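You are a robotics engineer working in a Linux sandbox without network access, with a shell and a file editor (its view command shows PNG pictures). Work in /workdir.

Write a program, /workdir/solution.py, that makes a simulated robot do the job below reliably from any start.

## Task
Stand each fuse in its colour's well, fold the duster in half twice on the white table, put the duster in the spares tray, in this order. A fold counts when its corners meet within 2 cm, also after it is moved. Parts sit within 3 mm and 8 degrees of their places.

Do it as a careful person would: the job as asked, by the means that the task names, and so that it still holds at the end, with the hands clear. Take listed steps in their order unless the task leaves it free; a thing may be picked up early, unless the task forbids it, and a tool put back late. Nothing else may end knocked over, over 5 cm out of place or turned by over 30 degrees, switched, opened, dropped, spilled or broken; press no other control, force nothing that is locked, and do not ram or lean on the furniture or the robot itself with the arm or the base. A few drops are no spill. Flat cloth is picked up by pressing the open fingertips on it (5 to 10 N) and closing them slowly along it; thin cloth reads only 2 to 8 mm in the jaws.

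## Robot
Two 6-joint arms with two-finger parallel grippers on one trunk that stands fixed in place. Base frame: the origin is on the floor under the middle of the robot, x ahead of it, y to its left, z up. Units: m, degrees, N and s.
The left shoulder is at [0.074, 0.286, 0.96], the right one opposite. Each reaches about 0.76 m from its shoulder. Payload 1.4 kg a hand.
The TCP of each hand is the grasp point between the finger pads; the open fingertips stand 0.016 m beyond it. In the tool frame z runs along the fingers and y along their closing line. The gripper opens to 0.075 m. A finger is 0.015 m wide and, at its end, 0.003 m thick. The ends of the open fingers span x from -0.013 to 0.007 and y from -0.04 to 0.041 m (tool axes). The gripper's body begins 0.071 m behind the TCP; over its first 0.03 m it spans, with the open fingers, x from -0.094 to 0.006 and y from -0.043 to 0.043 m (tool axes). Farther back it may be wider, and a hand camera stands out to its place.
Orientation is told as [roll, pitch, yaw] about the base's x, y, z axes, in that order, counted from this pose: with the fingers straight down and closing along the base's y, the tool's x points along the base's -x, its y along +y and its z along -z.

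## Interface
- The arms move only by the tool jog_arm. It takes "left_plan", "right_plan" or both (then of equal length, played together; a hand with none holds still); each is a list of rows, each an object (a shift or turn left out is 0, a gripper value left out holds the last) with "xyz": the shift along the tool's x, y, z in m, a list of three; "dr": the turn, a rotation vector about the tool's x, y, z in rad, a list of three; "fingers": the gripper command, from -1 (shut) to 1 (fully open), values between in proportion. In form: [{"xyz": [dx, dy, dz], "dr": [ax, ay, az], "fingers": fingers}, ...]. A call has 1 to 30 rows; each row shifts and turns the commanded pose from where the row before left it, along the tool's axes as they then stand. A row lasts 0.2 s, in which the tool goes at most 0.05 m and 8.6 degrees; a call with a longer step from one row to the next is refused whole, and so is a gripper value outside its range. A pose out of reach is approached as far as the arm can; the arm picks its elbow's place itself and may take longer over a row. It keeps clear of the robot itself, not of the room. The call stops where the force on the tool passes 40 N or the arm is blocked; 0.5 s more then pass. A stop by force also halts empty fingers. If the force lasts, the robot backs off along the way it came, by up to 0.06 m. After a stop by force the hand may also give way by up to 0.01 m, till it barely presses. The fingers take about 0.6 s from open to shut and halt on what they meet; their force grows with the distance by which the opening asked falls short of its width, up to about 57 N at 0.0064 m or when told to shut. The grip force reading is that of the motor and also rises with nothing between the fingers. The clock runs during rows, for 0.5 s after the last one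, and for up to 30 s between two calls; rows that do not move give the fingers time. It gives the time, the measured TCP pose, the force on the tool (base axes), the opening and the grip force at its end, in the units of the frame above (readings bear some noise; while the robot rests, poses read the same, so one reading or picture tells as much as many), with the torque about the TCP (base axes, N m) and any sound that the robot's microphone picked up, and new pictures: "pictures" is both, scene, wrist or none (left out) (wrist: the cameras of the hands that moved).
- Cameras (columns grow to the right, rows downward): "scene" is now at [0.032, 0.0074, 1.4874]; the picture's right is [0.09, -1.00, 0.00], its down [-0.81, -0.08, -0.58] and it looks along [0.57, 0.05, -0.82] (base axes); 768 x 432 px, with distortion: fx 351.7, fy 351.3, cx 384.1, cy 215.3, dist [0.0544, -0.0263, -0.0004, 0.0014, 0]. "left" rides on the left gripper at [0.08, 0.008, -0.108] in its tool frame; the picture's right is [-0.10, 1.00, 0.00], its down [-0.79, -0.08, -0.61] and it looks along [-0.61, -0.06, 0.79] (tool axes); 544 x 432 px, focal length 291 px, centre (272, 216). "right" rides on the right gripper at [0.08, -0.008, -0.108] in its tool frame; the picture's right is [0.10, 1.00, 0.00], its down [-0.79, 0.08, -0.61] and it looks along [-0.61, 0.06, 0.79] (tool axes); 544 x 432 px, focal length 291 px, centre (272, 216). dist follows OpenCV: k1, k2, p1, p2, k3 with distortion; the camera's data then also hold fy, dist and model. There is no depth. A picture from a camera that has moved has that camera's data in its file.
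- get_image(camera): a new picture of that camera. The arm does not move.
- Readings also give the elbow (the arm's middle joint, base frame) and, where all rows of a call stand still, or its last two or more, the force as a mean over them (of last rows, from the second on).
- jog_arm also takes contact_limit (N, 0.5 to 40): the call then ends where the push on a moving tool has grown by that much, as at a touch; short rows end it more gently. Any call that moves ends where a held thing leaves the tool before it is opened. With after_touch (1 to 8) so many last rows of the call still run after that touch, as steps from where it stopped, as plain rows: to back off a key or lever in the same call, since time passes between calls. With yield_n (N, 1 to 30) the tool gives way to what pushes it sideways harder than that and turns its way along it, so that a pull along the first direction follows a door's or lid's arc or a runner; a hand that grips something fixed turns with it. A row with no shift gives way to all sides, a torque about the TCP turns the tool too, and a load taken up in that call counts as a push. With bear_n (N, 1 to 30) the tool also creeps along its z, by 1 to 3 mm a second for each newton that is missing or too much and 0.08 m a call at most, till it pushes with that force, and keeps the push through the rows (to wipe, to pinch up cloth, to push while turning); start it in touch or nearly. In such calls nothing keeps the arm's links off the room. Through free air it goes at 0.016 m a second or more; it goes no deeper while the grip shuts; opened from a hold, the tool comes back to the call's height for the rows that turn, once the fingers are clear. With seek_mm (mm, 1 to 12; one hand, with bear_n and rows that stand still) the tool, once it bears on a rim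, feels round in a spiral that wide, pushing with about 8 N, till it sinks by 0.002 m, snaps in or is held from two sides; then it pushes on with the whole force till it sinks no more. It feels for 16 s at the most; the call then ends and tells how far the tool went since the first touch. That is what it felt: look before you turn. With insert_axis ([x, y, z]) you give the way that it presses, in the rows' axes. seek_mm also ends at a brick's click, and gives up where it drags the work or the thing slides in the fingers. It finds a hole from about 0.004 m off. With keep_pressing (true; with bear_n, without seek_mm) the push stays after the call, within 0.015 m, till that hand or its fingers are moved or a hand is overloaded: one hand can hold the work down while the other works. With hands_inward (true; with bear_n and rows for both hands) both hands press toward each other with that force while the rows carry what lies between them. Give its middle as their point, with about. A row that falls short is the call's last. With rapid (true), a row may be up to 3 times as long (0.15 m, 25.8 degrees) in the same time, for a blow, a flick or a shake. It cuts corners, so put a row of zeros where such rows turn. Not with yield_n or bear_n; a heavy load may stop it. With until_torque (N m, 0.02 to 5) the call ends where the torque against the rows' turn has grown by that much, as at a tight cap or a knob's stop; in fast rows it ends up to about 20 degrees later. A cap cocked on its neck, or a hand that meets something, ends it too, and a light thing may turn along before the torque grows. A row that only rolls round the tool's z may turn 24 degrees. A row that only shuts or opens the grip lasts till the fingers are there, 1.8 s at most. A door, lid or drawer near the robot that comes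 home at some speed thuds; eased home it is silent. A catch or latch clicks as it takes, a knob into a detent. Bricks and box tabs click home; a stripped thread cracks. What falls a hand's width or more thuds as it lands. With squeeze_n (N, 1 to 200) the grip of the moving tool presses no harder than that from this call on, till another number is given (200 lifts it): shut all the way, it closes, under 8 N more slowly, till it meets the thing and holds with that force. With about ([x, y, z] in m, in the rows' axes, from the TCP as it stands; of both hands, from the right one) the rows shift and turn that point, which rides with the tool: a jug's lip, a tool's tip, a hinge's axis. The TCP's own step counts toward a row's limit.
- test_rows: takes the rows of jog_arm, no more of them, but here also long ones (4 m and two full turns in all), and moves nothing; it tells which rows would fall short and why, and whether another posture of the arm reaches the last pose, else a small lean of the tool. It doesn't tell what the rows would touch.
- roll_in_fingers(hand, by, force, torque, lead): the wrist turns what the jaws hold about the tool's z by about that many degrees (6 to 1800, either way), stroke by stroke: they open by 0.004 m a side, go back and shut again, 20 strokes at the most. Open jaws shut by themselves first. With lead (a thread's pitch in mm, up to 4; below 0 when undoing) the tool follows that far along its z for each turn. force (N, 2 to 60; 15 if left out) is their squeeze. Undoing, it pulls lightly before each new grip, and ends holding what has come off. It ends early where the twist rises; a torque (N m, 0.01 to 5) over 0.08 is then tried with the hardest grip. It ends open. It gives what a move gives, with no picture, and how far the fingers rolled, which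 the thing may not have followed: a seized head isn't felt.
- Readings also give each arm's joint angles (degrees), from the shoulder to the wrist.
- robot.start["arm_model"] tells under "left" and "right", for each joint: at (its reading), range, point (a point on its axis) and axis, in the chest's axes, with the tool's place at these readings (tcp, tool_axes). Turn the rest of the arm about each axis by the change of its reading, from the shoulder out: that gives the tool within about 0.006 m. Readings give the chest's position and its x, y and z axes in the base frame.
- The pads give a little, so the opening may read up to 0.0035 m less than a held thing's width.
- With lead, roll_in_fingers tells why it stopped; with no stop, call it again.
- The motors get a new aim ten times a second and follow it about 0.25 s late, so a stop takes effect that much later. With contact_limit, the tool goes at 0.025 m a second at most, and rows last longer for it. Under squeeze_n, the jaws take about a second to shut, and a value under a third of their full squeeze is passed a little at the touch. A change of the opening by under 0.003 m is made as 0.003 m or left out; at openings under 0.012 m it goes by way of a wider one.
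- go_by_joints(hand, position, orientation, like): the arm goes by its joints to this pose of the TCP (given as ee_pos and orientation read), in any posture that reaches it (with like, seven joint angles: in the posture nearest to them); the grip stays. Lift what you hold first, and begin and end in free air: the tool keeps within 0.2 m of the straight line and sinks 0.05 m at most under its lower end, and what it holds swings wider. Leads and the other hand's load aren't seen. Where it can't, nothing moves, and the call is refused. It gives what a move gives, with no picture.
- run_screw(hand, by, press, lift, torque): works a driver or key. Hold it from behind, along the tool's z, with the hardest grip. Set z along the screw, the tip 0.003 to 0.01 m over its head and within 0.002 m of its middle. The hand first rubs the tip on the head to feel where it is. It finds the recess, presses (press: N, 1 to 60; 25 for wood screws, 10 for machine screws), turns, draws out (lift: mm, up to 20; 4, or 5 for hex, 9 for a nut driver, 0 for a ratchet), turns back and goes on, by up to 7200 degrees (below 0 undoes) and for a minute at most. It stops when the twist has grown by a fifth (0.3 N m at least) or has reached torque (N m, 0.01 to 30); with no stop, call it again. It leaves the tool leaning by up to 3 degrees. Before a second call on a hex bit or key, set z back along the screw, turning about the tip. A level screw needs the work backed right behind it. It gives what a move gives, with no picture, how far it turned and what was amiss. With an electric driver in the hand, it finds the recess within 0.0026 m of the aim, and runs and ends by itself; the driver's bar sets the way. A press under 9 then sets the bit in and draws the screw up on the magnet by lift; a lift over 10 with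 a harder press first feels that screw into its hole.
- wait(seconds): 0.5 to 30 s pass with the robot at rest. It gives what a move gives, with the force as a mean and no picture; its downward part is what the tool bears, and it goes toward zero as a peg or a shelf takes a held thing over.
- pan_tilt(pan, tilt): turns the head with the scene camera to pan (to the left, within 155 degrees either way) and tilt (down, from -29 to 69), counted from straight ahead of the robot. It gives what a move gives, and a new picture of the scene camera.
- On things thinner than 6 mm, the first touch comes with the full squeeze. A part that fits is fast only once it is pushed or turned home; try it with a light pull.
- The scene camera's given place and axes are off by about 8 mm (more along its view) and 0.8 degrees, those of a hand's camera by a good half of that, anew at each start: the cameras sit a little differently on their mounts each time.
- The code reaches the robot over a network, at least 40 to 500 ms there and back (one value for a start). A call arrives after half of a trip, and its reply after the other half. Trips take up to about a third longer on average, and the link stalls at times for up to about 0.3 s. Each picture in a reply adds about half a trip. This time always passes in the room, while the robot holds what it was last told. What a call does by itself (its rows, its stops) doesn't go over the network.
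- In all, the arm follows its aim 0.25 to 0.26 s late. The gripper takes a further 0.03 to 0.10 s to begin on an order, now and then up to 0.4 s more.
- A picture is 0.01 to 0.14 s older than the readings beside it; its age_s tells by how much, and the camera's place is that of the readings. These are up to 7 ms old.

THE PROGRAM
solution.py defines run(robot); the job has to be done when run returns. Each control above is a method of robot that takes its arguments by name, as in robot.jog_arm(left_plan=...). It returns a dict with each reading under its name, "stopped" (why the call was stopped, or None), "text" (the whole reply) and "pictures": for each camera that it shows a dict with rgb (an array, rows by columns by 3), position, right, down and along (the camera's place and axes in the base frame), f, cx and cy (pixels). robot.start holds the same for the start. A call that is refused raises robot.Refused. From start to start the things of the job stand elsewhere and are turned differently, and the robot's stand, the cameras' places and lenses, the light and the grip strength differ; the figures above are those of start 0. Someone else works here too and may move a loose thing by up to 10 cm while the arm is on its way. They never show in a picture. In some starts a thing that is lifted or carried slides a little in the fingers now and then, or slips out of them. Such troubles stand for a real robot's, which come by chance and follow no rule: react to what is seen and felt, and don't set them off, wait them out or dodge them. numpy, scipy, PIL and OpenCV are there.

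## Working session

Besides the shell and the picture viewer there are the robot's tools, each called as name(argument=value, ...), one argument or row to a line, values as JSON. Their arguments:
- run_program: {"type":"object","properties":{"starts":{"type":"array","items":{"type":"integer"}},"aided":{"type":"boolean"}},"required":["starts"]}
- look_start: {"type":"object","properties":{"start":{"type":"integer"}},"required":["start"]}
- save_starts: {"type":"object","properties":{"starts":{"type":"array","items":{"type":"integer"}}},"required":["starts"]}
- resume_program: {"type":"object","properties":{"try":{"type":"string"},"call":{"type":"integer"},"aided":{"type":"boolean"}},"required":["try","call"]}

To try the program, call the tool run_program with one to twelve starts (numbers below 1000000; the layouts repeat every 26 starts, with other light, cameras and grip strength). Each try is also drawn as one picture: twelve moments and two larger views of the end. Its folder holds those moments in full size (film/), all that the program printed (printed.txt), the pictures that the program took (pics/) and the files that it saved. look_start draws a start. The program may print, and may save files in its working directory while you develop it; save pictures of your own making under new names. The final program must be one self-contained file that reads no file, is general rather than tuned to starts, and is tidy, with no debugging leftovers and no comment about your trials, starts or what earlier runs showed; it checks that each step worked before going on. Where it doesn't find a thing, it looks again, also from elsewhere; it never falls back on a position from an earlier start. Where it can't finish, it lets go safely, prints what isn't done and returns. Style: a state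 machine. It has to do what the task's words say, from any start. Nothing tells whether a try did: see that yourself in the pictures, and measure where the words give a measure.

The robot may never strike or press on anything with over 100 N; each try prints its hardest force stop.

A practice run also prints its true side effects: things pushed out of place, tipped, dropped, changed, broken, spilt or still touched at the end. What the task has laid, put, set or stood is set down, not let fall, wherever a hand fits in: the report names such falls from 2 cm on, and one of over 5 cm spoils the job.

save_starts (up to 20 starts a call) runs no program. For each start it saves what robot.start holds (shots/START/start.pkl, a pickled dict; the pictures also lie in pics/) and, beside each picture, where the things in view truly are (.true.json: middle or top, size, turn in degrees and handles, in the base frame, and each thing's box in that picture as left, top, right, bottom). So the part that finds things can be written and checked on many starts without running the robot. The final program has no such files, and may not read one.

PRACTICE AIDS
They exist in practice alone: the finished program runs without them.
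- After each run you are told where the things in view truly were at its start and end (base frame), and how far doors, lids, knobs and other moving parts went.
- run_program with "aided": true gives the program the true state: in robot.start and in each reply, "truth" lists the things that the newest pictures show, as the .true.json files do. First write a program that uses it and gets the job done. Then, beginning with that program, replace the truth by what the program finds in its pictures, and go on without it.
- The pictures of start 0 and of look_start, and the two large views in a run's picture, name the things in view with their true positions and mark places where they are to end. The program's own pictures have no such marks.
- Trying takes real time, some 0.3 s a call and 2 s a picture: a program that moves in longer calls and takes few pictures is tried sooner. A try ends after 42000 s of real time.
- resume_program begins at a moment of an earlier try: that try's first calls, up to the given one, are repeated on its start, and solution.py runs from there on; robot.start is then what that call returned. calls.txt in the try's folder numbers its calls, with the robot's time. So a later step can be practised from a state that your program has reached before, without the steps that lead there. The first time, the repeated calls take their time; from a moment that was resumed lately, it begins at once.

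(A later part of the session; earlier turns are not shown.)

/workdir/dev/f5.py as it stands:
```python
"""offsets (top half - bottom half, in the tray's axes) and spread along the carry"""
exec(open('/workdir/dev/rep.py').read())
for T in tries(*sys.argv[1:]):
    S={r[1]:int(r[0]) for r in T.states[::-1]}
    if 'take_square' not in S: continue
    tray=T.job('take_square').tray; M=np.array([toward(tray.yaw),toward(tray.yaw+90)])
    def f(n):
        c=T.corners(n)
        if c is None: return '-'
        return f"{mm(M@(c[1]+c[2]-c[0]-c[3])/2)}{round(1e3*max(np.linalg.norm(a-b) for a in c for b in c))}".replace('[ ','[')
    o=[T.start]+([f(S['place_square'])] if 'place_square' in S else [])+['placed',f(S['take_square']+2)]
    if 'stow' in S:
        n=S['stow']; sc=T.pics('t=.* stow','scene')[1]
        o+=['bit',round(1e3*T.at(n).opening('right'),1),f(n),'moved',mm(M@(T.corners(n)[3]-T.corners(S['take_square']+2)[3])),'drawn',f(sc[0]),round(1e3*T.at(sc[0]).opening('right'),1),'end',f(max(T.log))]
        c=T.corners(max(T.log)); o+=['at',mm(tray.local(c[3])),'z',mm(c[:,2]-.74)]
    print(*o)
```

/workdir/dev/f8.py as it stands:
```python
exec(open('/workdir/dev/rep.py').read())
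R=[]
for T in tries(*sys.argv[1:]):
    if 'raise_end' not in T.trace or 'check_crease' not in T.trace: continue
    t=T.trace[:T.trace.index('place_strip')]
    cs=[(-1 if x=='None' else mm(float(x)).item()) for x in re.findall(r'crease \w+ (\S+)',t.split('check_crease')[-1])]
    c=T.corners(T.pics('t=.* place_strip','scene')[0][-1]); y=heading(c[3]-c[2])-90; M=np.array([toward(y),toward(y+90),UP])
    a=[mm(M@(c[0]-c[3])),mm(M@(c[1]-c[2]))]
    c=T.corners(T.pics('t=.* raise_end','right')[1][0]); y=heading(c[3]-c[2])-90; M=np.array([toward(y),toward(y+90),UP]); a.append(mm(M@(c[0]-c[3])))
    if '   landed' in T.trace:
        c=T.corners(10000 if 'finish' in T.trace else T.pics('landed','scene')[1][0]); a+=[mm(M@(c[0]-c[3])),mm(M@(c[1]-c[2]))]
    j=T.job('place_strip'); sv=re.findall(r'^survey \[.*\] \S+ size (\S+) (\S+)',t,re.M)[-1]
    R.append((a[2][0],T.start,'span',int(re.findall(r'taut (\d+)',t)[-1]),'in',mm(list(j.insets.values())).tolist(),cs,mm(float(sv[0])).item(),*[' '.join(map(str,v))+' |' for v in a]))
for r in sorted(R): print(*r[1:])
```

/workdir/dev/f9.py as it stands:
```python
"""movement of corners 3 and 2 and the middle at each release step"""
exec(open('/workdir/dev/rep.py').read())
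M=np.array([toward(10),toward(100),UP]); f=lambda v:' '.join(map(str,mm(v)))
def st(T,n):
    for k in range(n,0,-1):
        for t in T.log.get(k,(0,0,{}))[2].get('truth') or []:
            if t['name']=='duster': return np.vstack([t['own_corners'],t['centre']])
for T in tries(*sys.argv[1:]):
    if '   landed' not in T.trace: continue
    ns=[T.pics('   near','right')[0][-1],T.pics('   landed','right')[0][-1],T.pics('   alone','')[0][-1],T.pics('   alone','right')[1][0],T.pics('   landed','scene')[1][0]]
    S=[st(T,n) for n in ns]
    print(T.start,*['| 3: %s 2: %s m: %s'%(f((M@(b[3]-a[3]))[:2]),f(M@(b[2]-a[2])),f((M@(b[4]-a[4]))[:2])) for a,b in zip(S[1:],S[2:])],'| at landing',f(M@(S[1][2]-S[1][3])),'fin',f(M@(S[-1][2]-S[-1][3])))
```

run_program(
  starts=[573,575,576,578,583,586,603,606,607,610,616,617],
  aided=true,
)

```text
start 573: the program ran to its end; ended at 328 s after 169 calls; force stops 0; side effects: none; picture: runs/067_start573/film.png
truly, at the start (base frame, m): green spare fuse middle [0.306, -0.33, 0.769], turned -76.0 degrees; red spare fuse middle [0.301, -0.127, 0.769], turned -52.0 degrees; blue spare fuse middle [0.342, -0.467, 0.769], turned -68.0 degrees; yellow spare fuse middle [0.304, -0.233, 0.769], turned -93.0 degrees; white spare fuse middle [0.323, -0.42, 0.769], turned -92.0 degrees; duster middle [0.469, 0.184, 0.762], its own corners [[0.407, 0.269, 0.741], [0.392, 0.139, 0.768], [0.453, 0.082, 0.741], [0.573, 0.306, 0.741]], 29% lying open; white table top [0.533, -0.021, 0.74], turned -81.0 degrees; spares tray top [0.574, -0.318, 0.744], turned -81.0 degrees; spares tray middle [0.544, -0.323, 0.755], turned -81.0 degrees
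truly, at the end (base frame, m): green spare fuse middle [0.306, -0.33, 0.769], turned -76.0 degrees; red spare fuse middle [0.301, -0.127, 0.769], turned -52.0 degrees; blue spare fuse middle [0.342, -0.467, 0.769], turned -68.0 degrees; yellow spare fuse middle [0.304, -0.233, 0.769], turned -93.0 degrees; white spare fuse middle [0.323, -0.42, 0.769], turned -92.0 degrees; duster middle [0.566, -0.331, 0.755], its own corners [[0.489, -0.247, 0.748], [0.506, -0.282, 0.748], [0.505, -0.228, 0.745], [0.5, -0.245, 0.745]], 23% lying open; white table top [0.533, -0.021, 0.74], turned -81.0 degrees; spares tray top [0.574, -0.318, 0.744], turned -81.0 degrees; spares tray middle [0.544, -0.323, 0.755], turned -81.0 degrees
The job is done.

start 575: the program ran to its end; ended at 402 s after 216 calls; force stops 0; side effects: none; picture: runs/067_start575/film.png
truly, at the start (base frame, m): green spare fuse middle [0.298, -0.284, 0.769], turned -94.0 degrees; red spare fuse middle [0.269, -0.168, 0.769], turned -86.0 degrees; blue spare fuse middle [0.311, -0.423, 0.769], turned -100.0 degrees; yellow spare fuse middle [0.285, -0.218, 0.769], turned -92.0 degrees; white spare fuse middle [0.3, -0.333, 0.769], turned -75.0 degrees; duster middle [0.479, 0.199, 0.762], its own corners [[0.423, 0.288, 0.741], [0.398, 0.16, 0.768], [0.455, 0.098, 0.741], [0.591, 0.313, 0.741]], 29% lying open; white table top [0.527, -0.01, 0.74], turned -86.0 degrees; spares tray top [0.545, -0.309, 0.744], turned -86.0 degrees; spares tray middle [0.515, -0.312, 0.755], turned -86.0 degrees
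truly, at the end (base frame, m): green spare fuse middle [0.298, -0.284, 0.769], turned -94.0 degrees; red spare fuse middle [0.269, -0.168, 0.769], turned -86.0 degrees; blue spare fuse middle [0.311, -0.423, 0.769], turned -100.0 degrees; yellow spare fuse middle [0.285, -0.218, 0.769], turned -92.0 degrees; white spare fuse middle [0.3, -0.333, 0.769], turned -75.0 degrees; duster middle [0.543, -0.319, 0.749], its own corners [[0.438, -0.251, 0.747], [0.449, -0.244, 0.748], [0.452, -0.242, 0.751], [0.44, -0.254, 0.745]], 26% lying open; white table top [0.527, -0.01, 0.74], turned -86.0 degrees; spares tray top [0.545, -0.309, 0.744], turned -86.0 degrees; spares tray middle [0.515, -0.312, 0.755], turned -86.0 degrees
The job is done.

start 576: the program ran to its end; ended at 311 s after 172 calls; force stops 0; side effects: none; picture: runs/067_start576/film.png
truly, at the start (base frame, m): green spare fuse middle [0.323, -0.283, 0.769], turned -110.0 degrees; red spare fuse middle [0.284, -0.19, 0.769], turned -66.0 degrees; blue spare fuse middle [0.373, -0.461, 0.769], turned -56.0 degrees; yellow spare fuse middle [0.292, -0.111, 0.769], turned -104.0 degrees; white spare fuse middle [0.33, -0.337, 0.769], turned -80.0 degrees; duster middle [0.428, 0.215, 0.762], its own corners [[0.36, 0.296, 0.741], [0.353, 0.166, 0.768], [0.418, 0.112, 0.741], [0.524, 0.343, 0.741]], 29% lying open; white table top [0.504, 0.014, 0.74], turned -78.0 degrees; spares tray top [0.563, -0.28, 0.744], turned -78.0 degrees; spares tray middle [0.532, -0.286, 0.755], turned -78.0 degrees
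truly, at the end (base frame, m): green spare fuse middle [0.323, -0.283, 0.769], turned -110.0 degrees; red spare fuse middle [0.284, -0.19, 0.769], turned -66.0 degrees; blue spare fuse middle [0.373, -0.461, 0.769], turned -56.0 degrees; yellow spare fuse middle [0.292, -0.111, 0.769], turned -104.0 degrees; white spare fuse middle [0.33, -0.337, 0.769], turned -80.0 degrees; duster middle [0.558, -0.293, 0.75], its own corners [[0.467, -0.213, 0.749], [0.471, -0.202, 0.746], [0.47, -0.207, 0.751], [0.464, -0.218, 0.749]], 25% lying open; white table top [0.504, 0.014, 0.74], turned -78.0 degrees; spares tray top [0.563, -0.28, 0.744], turned -78.0 degrees; spares tray middle [0.532, -0.286, 0.755], turned -78.0 degrees
The job is done.

start 578: the program ran to its end; ended at 329 s after 171 calls; force stops 0; side effects: none; picture: runs/067_start578/film.png
truly, at the start (base frame, m): green spare fuse middle [0.244, -0.33, 0.769], turned -75.0 degrees; red spare fuse middle [0.279, -0.18, 0.769], turned -113.0 degrees; blue spare fuse middle [0.249, -0.452, 0.769], turned -67.0 degrees; yellow spare fuse middle [0.251, -0.22, 0.769], turned -80.0 degrees; white spare fuse middle [0.25, -0.405, 0.769], turned -85.0 degrees; duster middle [0.451, 0.155, 0.762], its own corners [[0.396, 0.244, 0.741], [0.37, 0.117, 0.768], [0.426, 0.054, 0.741], [0.565, 0.267, 0.741]], 29% lying open; white table top [0.497, -0.055, 0.74], turned -86.0 degrees; spares tray top [0.511, -0.355, 0.744], turned -86.0 degrees; spares tray middle [0.48, -0.357, 0.755], turned -86.0 degrees
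truly, at the end (base frame, m): green spare fuse middle [0.244, -0.33, 0.769], turned -75.0 degrees; red spare fuse middle [0.279, -0.18, 0.769], turned -113.0 degrees; blue spare fuse middle [0.249, -0.452, 0.769], turned -67.0 degrees; yellow spare fuse middle [0.251, -0.22, 0.769], turned -80.0 degrees; white spare fuse middle [0.25, -0.405, 0.769], turned -85.0 degrees; duster middle [0.509, -0.359, 0.749], its own corners [[0.405, -0.287, 0.746], [0.415, -0.29, 0.748], [0.413, -0.289, 0.75], [0.405, -0.29, 0.745]], 26% lying open; white table top [0.497, -0.055, 0.74], turned -86.0 degrees; spares tray top [0.511, -0.355, 0.744], turned -86.0 degrees; spares tray middle [0.48, -0.357, 0.755], turned -86.0 degrees
The job is done.

start 583: the program ran to its end; ended at 317 s after 170 calls; force stops 0; side effects: none; picture: runs/067_start583/film.png
truly, at the start (base frame, m): green spare fuse middle [0.34, -0.307, 0.769], turned -90.0 degrees; red spare fuse middle [0.375, -0.114, 0.769], turned -90.0 degrees; blue spare fuse middle [0.396, -0.472, 0.769], turned -76.0 degrees; yellow spare fuse middle [0.33, -0.229, 0.769], turned -88.0 degrees; white spare fuse middle [0.348, -0.383, 0.769], turned -77.0 degrees; duster middle [0.446, 0.207, 0.762], its own corners [[0.376, 0.285, 0.741], [0.373, 0.155, 0.768], [0.44, 0.104, 0.741], [0.538, 0.338, 0.741]], 29% lying open; white table top [0.529, 0.009, 0.74], turned -76.0 degrees; spares tray top [0.597, -0.283, 0.744], turned -76.0 degrees; spares tray middle [0.567, -0.291, 0.755], turned -76.0 degrees
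truly, at the end (base frame, m): green spare fuse middle [0.34, -0.307, 0.769], turned -90.0 degrees; red spare fuse middle [0.375, -0.114, 0.769], turned -90.0 degrees; blue spare fuse middle [0.396, -0.472, 0.769], turned -76.0 degrees; yellow spare fuse middle [0.33, -0.229, 0.769], turned -88.0 degrees; white spare fuse middle [0.348, -0.383, 0.769], turned -77.0 degrees; duster middle [0.595, -0.294, 0.75], its own corners [[0.505, -0.21, 0.751], [0.518, -0.199, 0.747], [0.517, -0.199, 0.756], [0.507, -0.211, 0.749]], 26% lying open; white table top [0.529, 0.009, 0.74], turned -76.0 degrees; spares tray top [0.597, -0.283, 0.744], turned -76.0 degrees; spares tray middle [0.567, -0.291, 0.755], turned -76.0 degrees
The job is done.

start 586: the program ran to its end; ended at 316 s after 172 calls; force stops 0; side effects: none; picture: runs/067_start586/film.png
truly, at the start (base frame, m): green spare fuse middle [0.334, -0.312, 0.769], turned -83.0 degrees; red spare fuse middle [0.346, -0.11, 0.769], turned -68.0 degrees; blue spare fuse middle [0.347, -0.473, 0.769], turned -62.0 degrees; yellow spare fuse middle [0.302, -0.183, 0.769], turned -58.0 degrees; white spare fuse middle [0.328, -0.248, 0.769], turned -64.0 degrees; duster middle [0.449, 0.201, 0.762], its own corners [[0.383, 0.283, 0.741], [0.373, 0.154, 0.768], [0.437, 0.098, 0.741], [0.548, 0.327, 0.741]], 29% lying open; white table top [0.521, -0.001, 0.74], turned -79.0 degrees; spares tray top [0.574, -0.296, 0.744], turned -79.0 degrees; spares tray middle [0.543, -0.302, 0.755], turned -79.0 degrees
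truly, at the end (base frame, m): green spare fuse middle [0.334, -0.312, 0.769], turned -83.0 degrees; red spare fuse middle [0.346, -0.11, 0.769], turned -68.0 degrees; blue spare fuse middle [0.347, -0.473, 0.769], turned -62.0 degrees; yellow spare fuse middle [0.302, -0.183, 0.769], turned -58.0 degrees; white spare fuse middle [0.328, -0.248, 0.769], turned -64.0 degrees; duster middle [0.568, -0.302, 0.749], its own corners [[0.482, -0.222, 0.746], [0.467, -0.224, 0.745], [0.469, -0.226, 0.756], [0.483, -0.22, 0.745]], 26% lying open; white table top [0.521, -0.001, 0.74], turned -79.0 degrees; spares tray top [0.574, -0.296, 0.744], turned -79.0 degrees; spares tray middle [0.543, -0.302, 0.755], turned -79.0 degrees
The job is done.

start 603: the program ran to its end; ended at 351 s after 185 calls; force stops 0; side effects: none; picture: runs/067_start603/film.png
truly, at the start (base frame, m): green spare fuse middle [0.278, -0.343, 0.769], turned -86.0 degrees; red spare fuse middle [0.401, -0.155, 0.769], turned -119.0 degrees; blue spare fuse middle [0.302, -0.462, 0.769], turned -82.0 degrees; yellow spare fuse middle [0.286, -0.249, 0.769], turned -69.0 degrees; white spare fuse middle [0.277, -0.414, 0.769], turned -82.0 degrees; duster middle [0.454, 0.16, 0.762], its own corners [[0.396, 0.248, 0.741], [0.374, 0.119, 0.768], [0.433, 0.059, 0.741], [0.563, 0.277, 0.741]], 29% lying open; white table top [0.508, -0.047, 0.74], turned -84.0 degrees; spares tray top [0.534, -0.346, 0.744], turned -84.0 degrees; spares tray middle [0.504, -0.349, 0.755], turned -84.0 degrees
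truly, at the end (base frame, m): green spare fuse middle [0.278, -0.343, 0.769], turned -86.0 degrees; red spare fuse middle [0.401, -0.155, 0.769], turned -119.0 degrees; blue spare fuse middle [0.302, -0.462, 0.769], turned -82.0 degrees; yellow spare fuse middle [0.286, -0.249, 0.769], turned -69.0 degrees; white spare fuse middle [0.277, -0.414, 0.769], turned -82.0 degrees; duster middle [0.532, -0.358, 0.752], its own corners [[0.437, -0.29, 0.745], [0.441, -0.292, 0.747], [0.427, -0.285, 0.762], [0.45, -0.284, 0.745]], 26% lying open; white table top [0.508, -0.047, 0.74], turned -84.0 degrees; spares tray top [0.534, -0.346, 0.744], turned -84.0 degrees; spares tray middle [0.504, -0.349, 0.755], turned -84.0 degrees
The job is done.

start 606: the program ran to its end; ended at 362 s after 176 calls; force stops 0; side effects: none; picture: runs/067_start606/film.png
truly, at the start (base frame, m): green spare fuse middle [0.317, -0.218, 0.769], turned -60.0 degrees; red spare fuse middle [0.285, -0.092, 0.769], turned -85.0 degrees; blue spare fuse middle [0.364, -0.336, 0.769], turned -61.0 degrees; yellow spare fuse middle [0.292, -0.139, 0.769], turned -83.0 degrees; white spare fuse middle [0.337, -0.283, 0.769], turned -91.0 degrees; duster middle [0.402, 0.316, 0.762], its own corners [[0.329, 0.391, 0.741], [0.331, 0.261, 0.768], [0.4, 0.212, 0.741], [0.488, 0.45, 0.741]], 29% lying open; white table top [0.493, 0.121, 0.74], turned -74.0 degrees; spares tray top [0.575, -0.167, 0.744], turned -74.0 degrees; spares tray middle [0.545, -0.176, 0.755], turned -74.0 degrees
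truly, at the end (base frame, m): green spare fuse middle [0.317, -0.218, 0.769], turned -60.0 degrees; red spare fuse middle [0.285, -0.092, 0.769], turned -85.0 degrees; blue spare fuse middle [0.364, -0.336, 0.769], turned -61.0 degrees; yellow spare fuse middle [0.292, -0.139, 0.769], turned -83.0 degrees; white spare fuse middle [0.337, -0.283, 0.769], turned -91.0 degrees; duster middle [0.572, -0.177, 0.75], its own corners [[0.471, -0.119, 0.752], [0.507, -0.146, 0.748], [0.487, -0.089, 0.747], [0.47, -0.122, 0.745]], 24% lying open; white table top [0.493, 0.121, 0.74], turned -74.0 degrees; spares tray top [0.575, -0.167, 0.744], turned -74.0 degrees; spares tray middle [0.545, -0.176, 0.755], turned -74.0 degrees
The job is done.

start 607: the program ran to its end; ended at 388 s after 171 calls; force stops 0; side effects: none; picture: runs/067_start607/film.png
truly, at the start (base frame, m): green spare fuse middle [0.271, -0.331, 0.769], turned -81.0 degrees; red spare fuse middle [0.283, -0.128, 0.769], turned -116.0 degrees; blue spare fuse middle [0.303, -0.453, 0.769], turned -103.0 degrees; yellow spare fuse middle [0.26, -0.198, 0.769], turned -113.0 degrees; white spare fuse middle [0.3, -0.408, 0.769], turned -74.0 degrees; duster middle [0.437, 0.182, 0.762], its own corners [[0.376, 0.267, 0.741], [0.359, 0.138, 0.768], [0.42, 0.08, 0.741], [0.542, 0.303, 0.741]], 29% lying open; white table top [0.5, -0.024, 0.74], turned -82.0 degrees; spares tray top [0.538, -0.321, 0.744], turned -82.0 degrees; spares tray middle [0.507, -0.326, 0.755], turned -82.0 degrees
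truly, at the end (base frame, m): green spare fuse middle [0.271, -0.331, 0.769], turned -81.0 degrees; red spare fuse middle [0.283, -0.128, 0.769], turned -116.0 degrees; blue spare fuse middle [0.303, -0.453, 0.769], turned -103.0 degrees; yellow spare fuse middle [0.26, -0.198, 0.769], turned -113.0 degrees; white spare fuse middle [0.3, -0.408, 0.769], turned -74.0 degrees; duster middle [0.536, -0.329, 0.749], its own corners [[0.445, -0.258, 0.748], [0.443, -0.246, 0.746], [0.441, -0.246, 0.751], [0.441, -0.259, 0.747]], 25% lying open; white table top [0.5, -0.024, 0.74], turned -82.0 degrees; spares tray top [0.538, -0.321, 0.744], turned -82.0 degrees; spares tray middle [0.507, -0.326, 0.755], turned -82.0 degrees
The job is done.

start 610: the program ran to its end; ended at 370 s after 216 calls; force stops 0; side effects: none; picture: runs/067_start610/film.png
truly, at the start (base frame, m): green spare fuse middle [0.278, -0.248, 0.769], turned -93.0 degrees; red spare fuse middle [0.289, -0.133, 0.769], turned -97.0 degrees; blue spare fuse middle [0.327, -0.425, 0.769], turned -71.0 degrees; yellow spare fuse middle [0.294, -0.201, 0.769], turned -89.0 degrees; white spare fuse middle [0.289, -0.311, 0.769], turned -88.0 degrees; duster middle [0.431, 0.251, 0.762], its own corners [[0.367, 0.334, 0.741], [0.355, 0.205, 0.768], [0.417, 0.148, 0.741], [0.533, 0.374, 0.741]], 29% lying open; white table top [0.499, 0.047, 0.74], turned -80.0 degrees; spares tray top [0.545, -0.249, 0.744], turned -80.0 degrees; spares tray middle [0.514, -0.254, 0.755], turned -80.0 degrees
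truly, at the end (base frame, m): green spare fuse middle [0.278, -0.248, 0.769], turned -93.0 degrees; red spare fuse middle [0.289, -0.133, 0.769], turned -97.0 degrees; blue spare fuse middle [0.327, -0.425, 0.769], turned -71.0 degrees; yellow spare fuse middle [0.294, -0.201, 0.769], turned -89.0 degrees; white spare fuse middle [0.289, -0.311, 0.769], turned -88.0 degrees; duster middle [0.54, -0.255, 0.749], its own corners [[0.439, -0.19, 0.746], [0.436, -0.186, 0.747], [0.436, -0.187, 0.749], [0.438, -0.191, 0.745]], 25% lying open; white table top [0.499, 0.047, 0.74], turned -80.0 degrees; spares tray top [0.545, -0.249, 0.744], turned -80.0 degrees; spares tray middle [0.514, -0.254, 0.755], turned -80.0 degrees
The job is done.

start 616: the program ran to its end; ended at 341 s after 167 calls; force stops 0; side effects: none; picture: runs/067_start616/film.png
truly, at the start (base frame, m): green spare fuse middle [0.299, -0.283, 0.769], turned -80.0 degrees; red spare fuse middle [0.252, -0.119, 0.769], turned -88.0 degrees; blue spare fuse middle [0.326, -0.393, 0.769], turned -78.0 degrees; yellow spare fuse middle [0.278, -0.201, 0.769], turned -99.0 degrees; white spare fuse middle [0.311, -0.342, 0.769], turned -83.0 degrees; duster middle [0.422, 0.238, 0.762], its own corners [[0.356, 0.319, 0.741], [0.347, 0.189, 0.768], [0.411, 0.135, 0.741], [0.52, 0.364, 0.741]], 29% lying open; white table top [0.496, 0.036, 0.74], turned -79.0 degrees; spares tray top [0.551, -0.259, 0.744], turned -79.0 degrees; spares tray middle [0.521, -0.265, 0.755], turned -79.0 degrees
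truly, at the end (base frame, m): green spare fuse middle [0.299, -0.283, 0.769], turned -80.0 degrees; red spare fuse middle [0.252, -0.119, 0.769], turned -88.0 degrees; blue spare fuse middle [0.326, -0.393, 0.769], turned -78.0 degrees; yellow spare fuse middle [0.278, -0.201, 0.769], turned -99.0 degrees; white spare fuse middle [0.311, -0.342, 0.769], turned -83.0 degrees; duster middle [0.555, -0.272, 0.752], its own corners [[0.442, -0.215, 0.747], [0.533, -0.21, 0.748], [0.46, -0.193, 0.747], [0.444, -0.218, 0.745]], 26% lying open; white table top [0.496, 0.036, 0.74], turned -79.0 degrees; spares tray top [0.551, -0.259, 0.744], turned -79.0 degrees; spares tray middle [0.521, -0.265, 0.755], turned -79.0 degrees
The job is done.

start 617: the program ran to its end; ended at 296 s after 171 calls; force stops 0; side effects: none; picture: runs/067_start617/film.png
truly, at the start (base frame, m): green spare fuse middle [0.291, -0.306, 0.769], turned -87.0 degrees; red spare fuse middle [0.353, -0.138, 0.769], turned -96.0 degrees; blue spare fuse middle [0.422, -0.507, 0.769], turned -84.0 degrees; yellow spare fuse middle [0.283, -0.181, 0.769], turned -100.0 degrees; white spare fuse middle [0.318, -0.396, 0.769], turned -75.0 degrees; duster middle [0.466, 0.178, 0.762], its own corners [[0.407, 0.265, 0.741], [0.388, 0.136, 0.768], [0.448, 0.077, 0.741], [0.573, 0.297, 0.741]], 29% lying open; white table top [0.525, -0.028, 0.74], turned -83.0 degrees; spares tray top [0.558, -0.326, 0.744], turned -83.0 degrees; spares tray middle [0.527, -0.33, 0.755], turned -83.0 degrees
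truly, at the end (base frame, m): green spare fuse middle [0.291, -0.306, 0.769], turned -87.0 degrees; red spare fuse middle [0.353, -0.138, 0.769], turned -96.0 degrees; blue spare fuse middle [0.422, -0.507, 0.769], turned -84.0 degrees; yellow spare fuse middle [0.283, -0.181, 0.769], turned -100.0 degrees; white spare fuse middle [0.318, -0.396, 0.769], turned -75.0 degrees; duster middle [0.553, -0.342, 0.752], its own corners [[0.467, -0.257, 0.747], [0.542, -0.302, 0.747], [0.5, -0.229, 0.745], [0.465, -0.256, 0.745]], 25% lying open; white table top [0.525, -0.028, 0.74], turned -83.0 degrees; spares tray top [0.558, -0.326, 0.744], turned -83.0 degrees; spares tray middle [0.527, -0.33, 0.755], turned -83.0 degrees
The job is done.
```

```bash
cd /workdir && python dev/f8.py 67; python dev/f6.py 67; python dev/f5.py 67; python dev/f9.py 67; grep -c "would meet" runs/067*/trace.txt | grep -v ":0"
```

```text
573 span 334 in [27, 14] [189, 188] 193 -16 -1 0 | 9 1 11 | -16 0 0 | -11 1 3 | -12 -53 3 |
603 span 333 in [35, 14] [193, 186] 190 -15 -7 6 | 7 0 10 | -16 -6 5 | -14 -3 0 | 12 -10 -15 |
583 span 339 in [27, 14] [181, 187] 187 -3 4 15 | 9 5 13 | -5 4 12 | -2 1 2 | 1 0 -9 |
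586 span 352 in [27, 14] [172, 184] 186 -2 -3 13 | 9 0 17 | -4 -4 13 | -1 -2 1 | -2 2 -11 |
616 span 349 in [27, 14] [178, 185] 186 -2 5 4 | 10 2 8 | -2 5 4 | -1 3 2 | 68 -32 1 |
575 span 346 in [27, 14] [181, 186] 185 0 5 3 | 7 3 9 | -1 5 4 | -1 3 2 | -3 -1 -3 |
617 span 346 in [27, 14] [180, 188] 188 0 0 4 | 10 1 9 | 0 -1 4 | 2 -1 2 | 21 -82 2 |
578 span 348 in [27, 14] [180, 186] 185 2 6 6 | 7 5 10 | 2 6 7 | 1 3 1 | 2 -1 -2 |
606 span 346 in [27, 14] [177, 187] 188 11 -1 13 | 7 4 10 | 9 0 12 | 2 3 7 | 5 -60 1 |
607 span 336 in [27, 14] [178, 187] 187 10 8 7 | 6 5 9 | 9 8 5 | 4 0 1 | 2 -1 -5 |
610 span 345 in [27, 14] [174, 184] 185 12 3 10 | 5 7 13 | 9 2 2 | 1 1 1 | 0 1 -2 |
576 span 343 in [27, 14] [178, 188] 188 17 9 9 | 4 5 9 | 12 11 2 | 4 4 0 | 2 5 -5 |
573 shift (40 -15) seen 18 jaw 3.4 inset (18 0) tip (34 -30) slid (-1 0) fin (10 -31) spread 54 z (4) yaw 16 size (197 171)
575 shift (25 -15) seen 18 jaw 2.7 inset (26 24) tip (44 -39) slid (-2 0) fin (14 -1) spread 18 z (7) yaw 16 size (191 185)
576 shift (26 -7) seen 22 jaw 2.5 inset (34 4) tip (34 -24) slid (-11 8) fin (4 1) spread 10 z (9) yaw 11 size (195 188)
578 shift (11 -5) seen 16 jaw 2.7 inset (28 -2) tip (32 -29) slid (-1 0) fin (4 -14) spread 19 z (7) yaw 14 size (195 187)
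583 shift (22 -6) seen 18 jaw 2.4 inset (30 16) tip (34 -33) slid (-9 10) fin (10 0) spread 14 z (10) yaw 8 size (197 182)
586 shift (38 -8) seen 34 jaw 2.7 inset (34 6) tip (30 -31) slid (-22 37) fin (-13 0) spread 18 z (11) yaw 16 size (192 189)
603 shift (21 -16) seen 18 jaw 2.9 inset (22 -2) tip (22 -17) slid (0 1) fin (-7 -12) spread 29 z (16) yaw 13 size (191 182)
606 shift (25 -16) seen 18 jaw 2.4 inset (16 7) tip (39 -24) slid (-9 -2) fin (23 -10) spread 61 z (8) yaw 12 size (200 183)
607 shift (32 -8) seen 25 jaw 2.5 inset (29 2) tip (25 -18) slid (-15 0) fin (-4 14) spread 17 z (10) yaw 15 size (194 189)
610 shift (26 -12) seen 36 jaw 2.6 inset (34 -2) tip (25 -20) slid (-3 -1) fin (1 8) spread 10 z (5) yaw 12 size (186 188)
616 shift (22 -16) seen 18 jaw 2.0 inset (21 8) tip (32 -22) slid (-3 0) fin (57 3) spread 91 z (4) yaw 9 size (193 183)
617 shift (25 -15) seen 18 jaw 2.1 inset (4 -2) tip (50 -22) slid (0 0) fin (45 -17) spread 89 z (4) yaw 11 size (193 175)
573 [14 -29]54 placed [ 9 -28]45 bit 3.4 [ 8 -25]46 moved [-1  1] drawn [12 -11]51 3.1 end [10 -11]54 at [96 79] z [8 8 5 5]
575 [14  2]18 placed [14  0]19 bit 7.0 [14  2]19 moved [0 2] drawn [13  5]16 6.7 end [12  9]18 at [57 66] z [ 7  8 11  5]
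576 [4 1]10 placed [4 1]10 bit 4.9 [4 5]13 moved [0 2] drawn [7 10]17 4.9 end [7 10]18 at [77 79] z [ 9  6 11  9]
578 [ 6 -13]19 placed [ 3 -13]18 bit 5.3 [ 3 -13]17 moved [0 1] drawn [8 -2]11 4.9 end [9 -2]11 at [56 63] z [ 6  8 10  5]
583 [10 -1]14 placed [9 4]13 bit 5.4 [10  6]13 moved [-1  1] drawn [13  9]17 5.1 end [14  9]17 at [99 97] z [11  7 16  9]
586 [-13  -2]18 placed [-13  -1]18 bit 6.2 [-14   0]19 moved [1 3] drawn [-14  -3]18 6.2 end [-15  -1]19 at [89 86] z [ 6  5 16  5]
603 [-5 -12]29 placed [-6 -13]28 bit 3.8 [-6 -9]33 moved [-1 -1] drawn [-11   0]29 3.6 end [-10   0]29 at [81 59] z [ 5  7 22  5]
606 [22 -11]61 placed [32 -8]55 bit 4.3 [28 -6]61 moved [0 0] drawn [26 -8]58 3.7 end [26 -4]60 at [69 74] z [12  8  7  5]
607 [-5 13]17 placed [-4 14]17 bit 3.6 [-3 15]17 moved [-1  3] drawn [0 12]12 3.6 end [1 13]14 at [80 74] z [ 8  6 11  7]
610 [1 8]10 placed [0 8]9 bit 4.0 [1 8]9 moved [0 1] drawn [-2  3]6 4.0 end [-2  4]6 at [74 73] z [6 7 9 5]
616 [57  0]91 placed [56  5]91 bit 3.5 [56  4]91 moved [0 2] drawn [55  2]91 3.5 end [55  4]91 at [62 56] z [7 8 7 5]
617 [46 -14]89 placed [43 -8]98 bit 3.6 [45 -7]95 moved [0 0] drawn [54 -14]90 3.4 end [53 -16]90 at [54 76] z [7 7 5 5]
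573 | 3: 0 0 2: 0 1 -1 m: 0 2 | 3: -1 0 2: -15 2 -40 m: -3 1 | 3: 0 0 2: 0 0 0 m: 0 0 | at landing 8 -19 44 fin -6 -16 3
575 | 3: 0 0 2: 0 0 0 m: 1 1 | 3: -2 -1 2: -10 12 -33 m: -1 0 | 3: 0 0 2: 0 0 0 m: 0 0 | at landing 23 -5 39 fin 16 7 6
576 | 3: 0 0 2: -6 4 -2 m: -1 1 | 3: -12 7 2: -12 21 -42 m: -4 5 | 3: 0 0 2: 0 0 0 m: 0 0 | at landing 12 -16 41 fin 5 2 2
578 | 3: 0 0 2: 0 0 0 m: 0 1 | 3: -1 0 2: -9 14 -42 m: -1 2 | 3: 0 0 2: 0 0 0 m: 0 0 | at landing 12 -23 47 fin 4 -10 5
583 | 3: 0 0 2: -3 2 0 m: 0 1 | 3: -10 9 2: -10 22 -40 m: -3 5 | 3: 0 0 2: 0 0 0 m: 0 0 | at landing 9 -13 38 fin 5 2 3
586 | 3: 0 0 2: -13 12 -7 m: -3 6 | 3: -25 35 2: -32 43 -38 m: -23 32 | 3: 0 0 2: 0 0 0 m: 0 0 | at landing 8 -24 55 fin -12 -3 10
603 | 3: 0 0 2: 0 0 0 m: 0 2 | 3: 0 1 2: -31 -2 -33 m: -2 1 | 3: 0 0 2: 0 0 0 m: 0 0 | at landing 10 -3 48 fin -21 -5 15
606 | 3: 0 0 2: 0 0 0 m: 1 1 | 3: -9 -3 2: -18 8 -44 m: -6 1 | 3: 0 0 2: 0 0 0 m: 0 0 | at landing 22 9 44 fin 13 20 0
607 | 3: -1 -1 2: 0 0 0 m: -1 2 | 3: -13 -1 2: -32 29 -37 m: -6 0 | 3: 0 0 2: 0 0 0 m: 0 0 | at landing 15 -15 35 fin -3 16 0
610 | 3: 0 0 2: 0 0 0 m: 1 0 | 3: -3 -1 2: -11 28 -44 m: -2 1 | 3: 0 0 2: 0 0 0 m: 0 0 | at landing 10 -21 48 fin 3 9 4
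616 | 3: 0 0 2: 0 0 0 m: 2 2 | 3: -3 0 2: 5 21 -40 m: -1 0 | 3: 0 0 2: 0 0 0 m: 0 0 | at landing 17 0 42 fin 25 21 2
617 | 3: 0 0 2: 0 0 0 m: 1 2 | 3: 0 0 2: -16 6 -39 m: -1 0 | 3: 0 0 2: 0 0 0 m: 0 0 | at landing 28 1 42 fin 11 7 3
```

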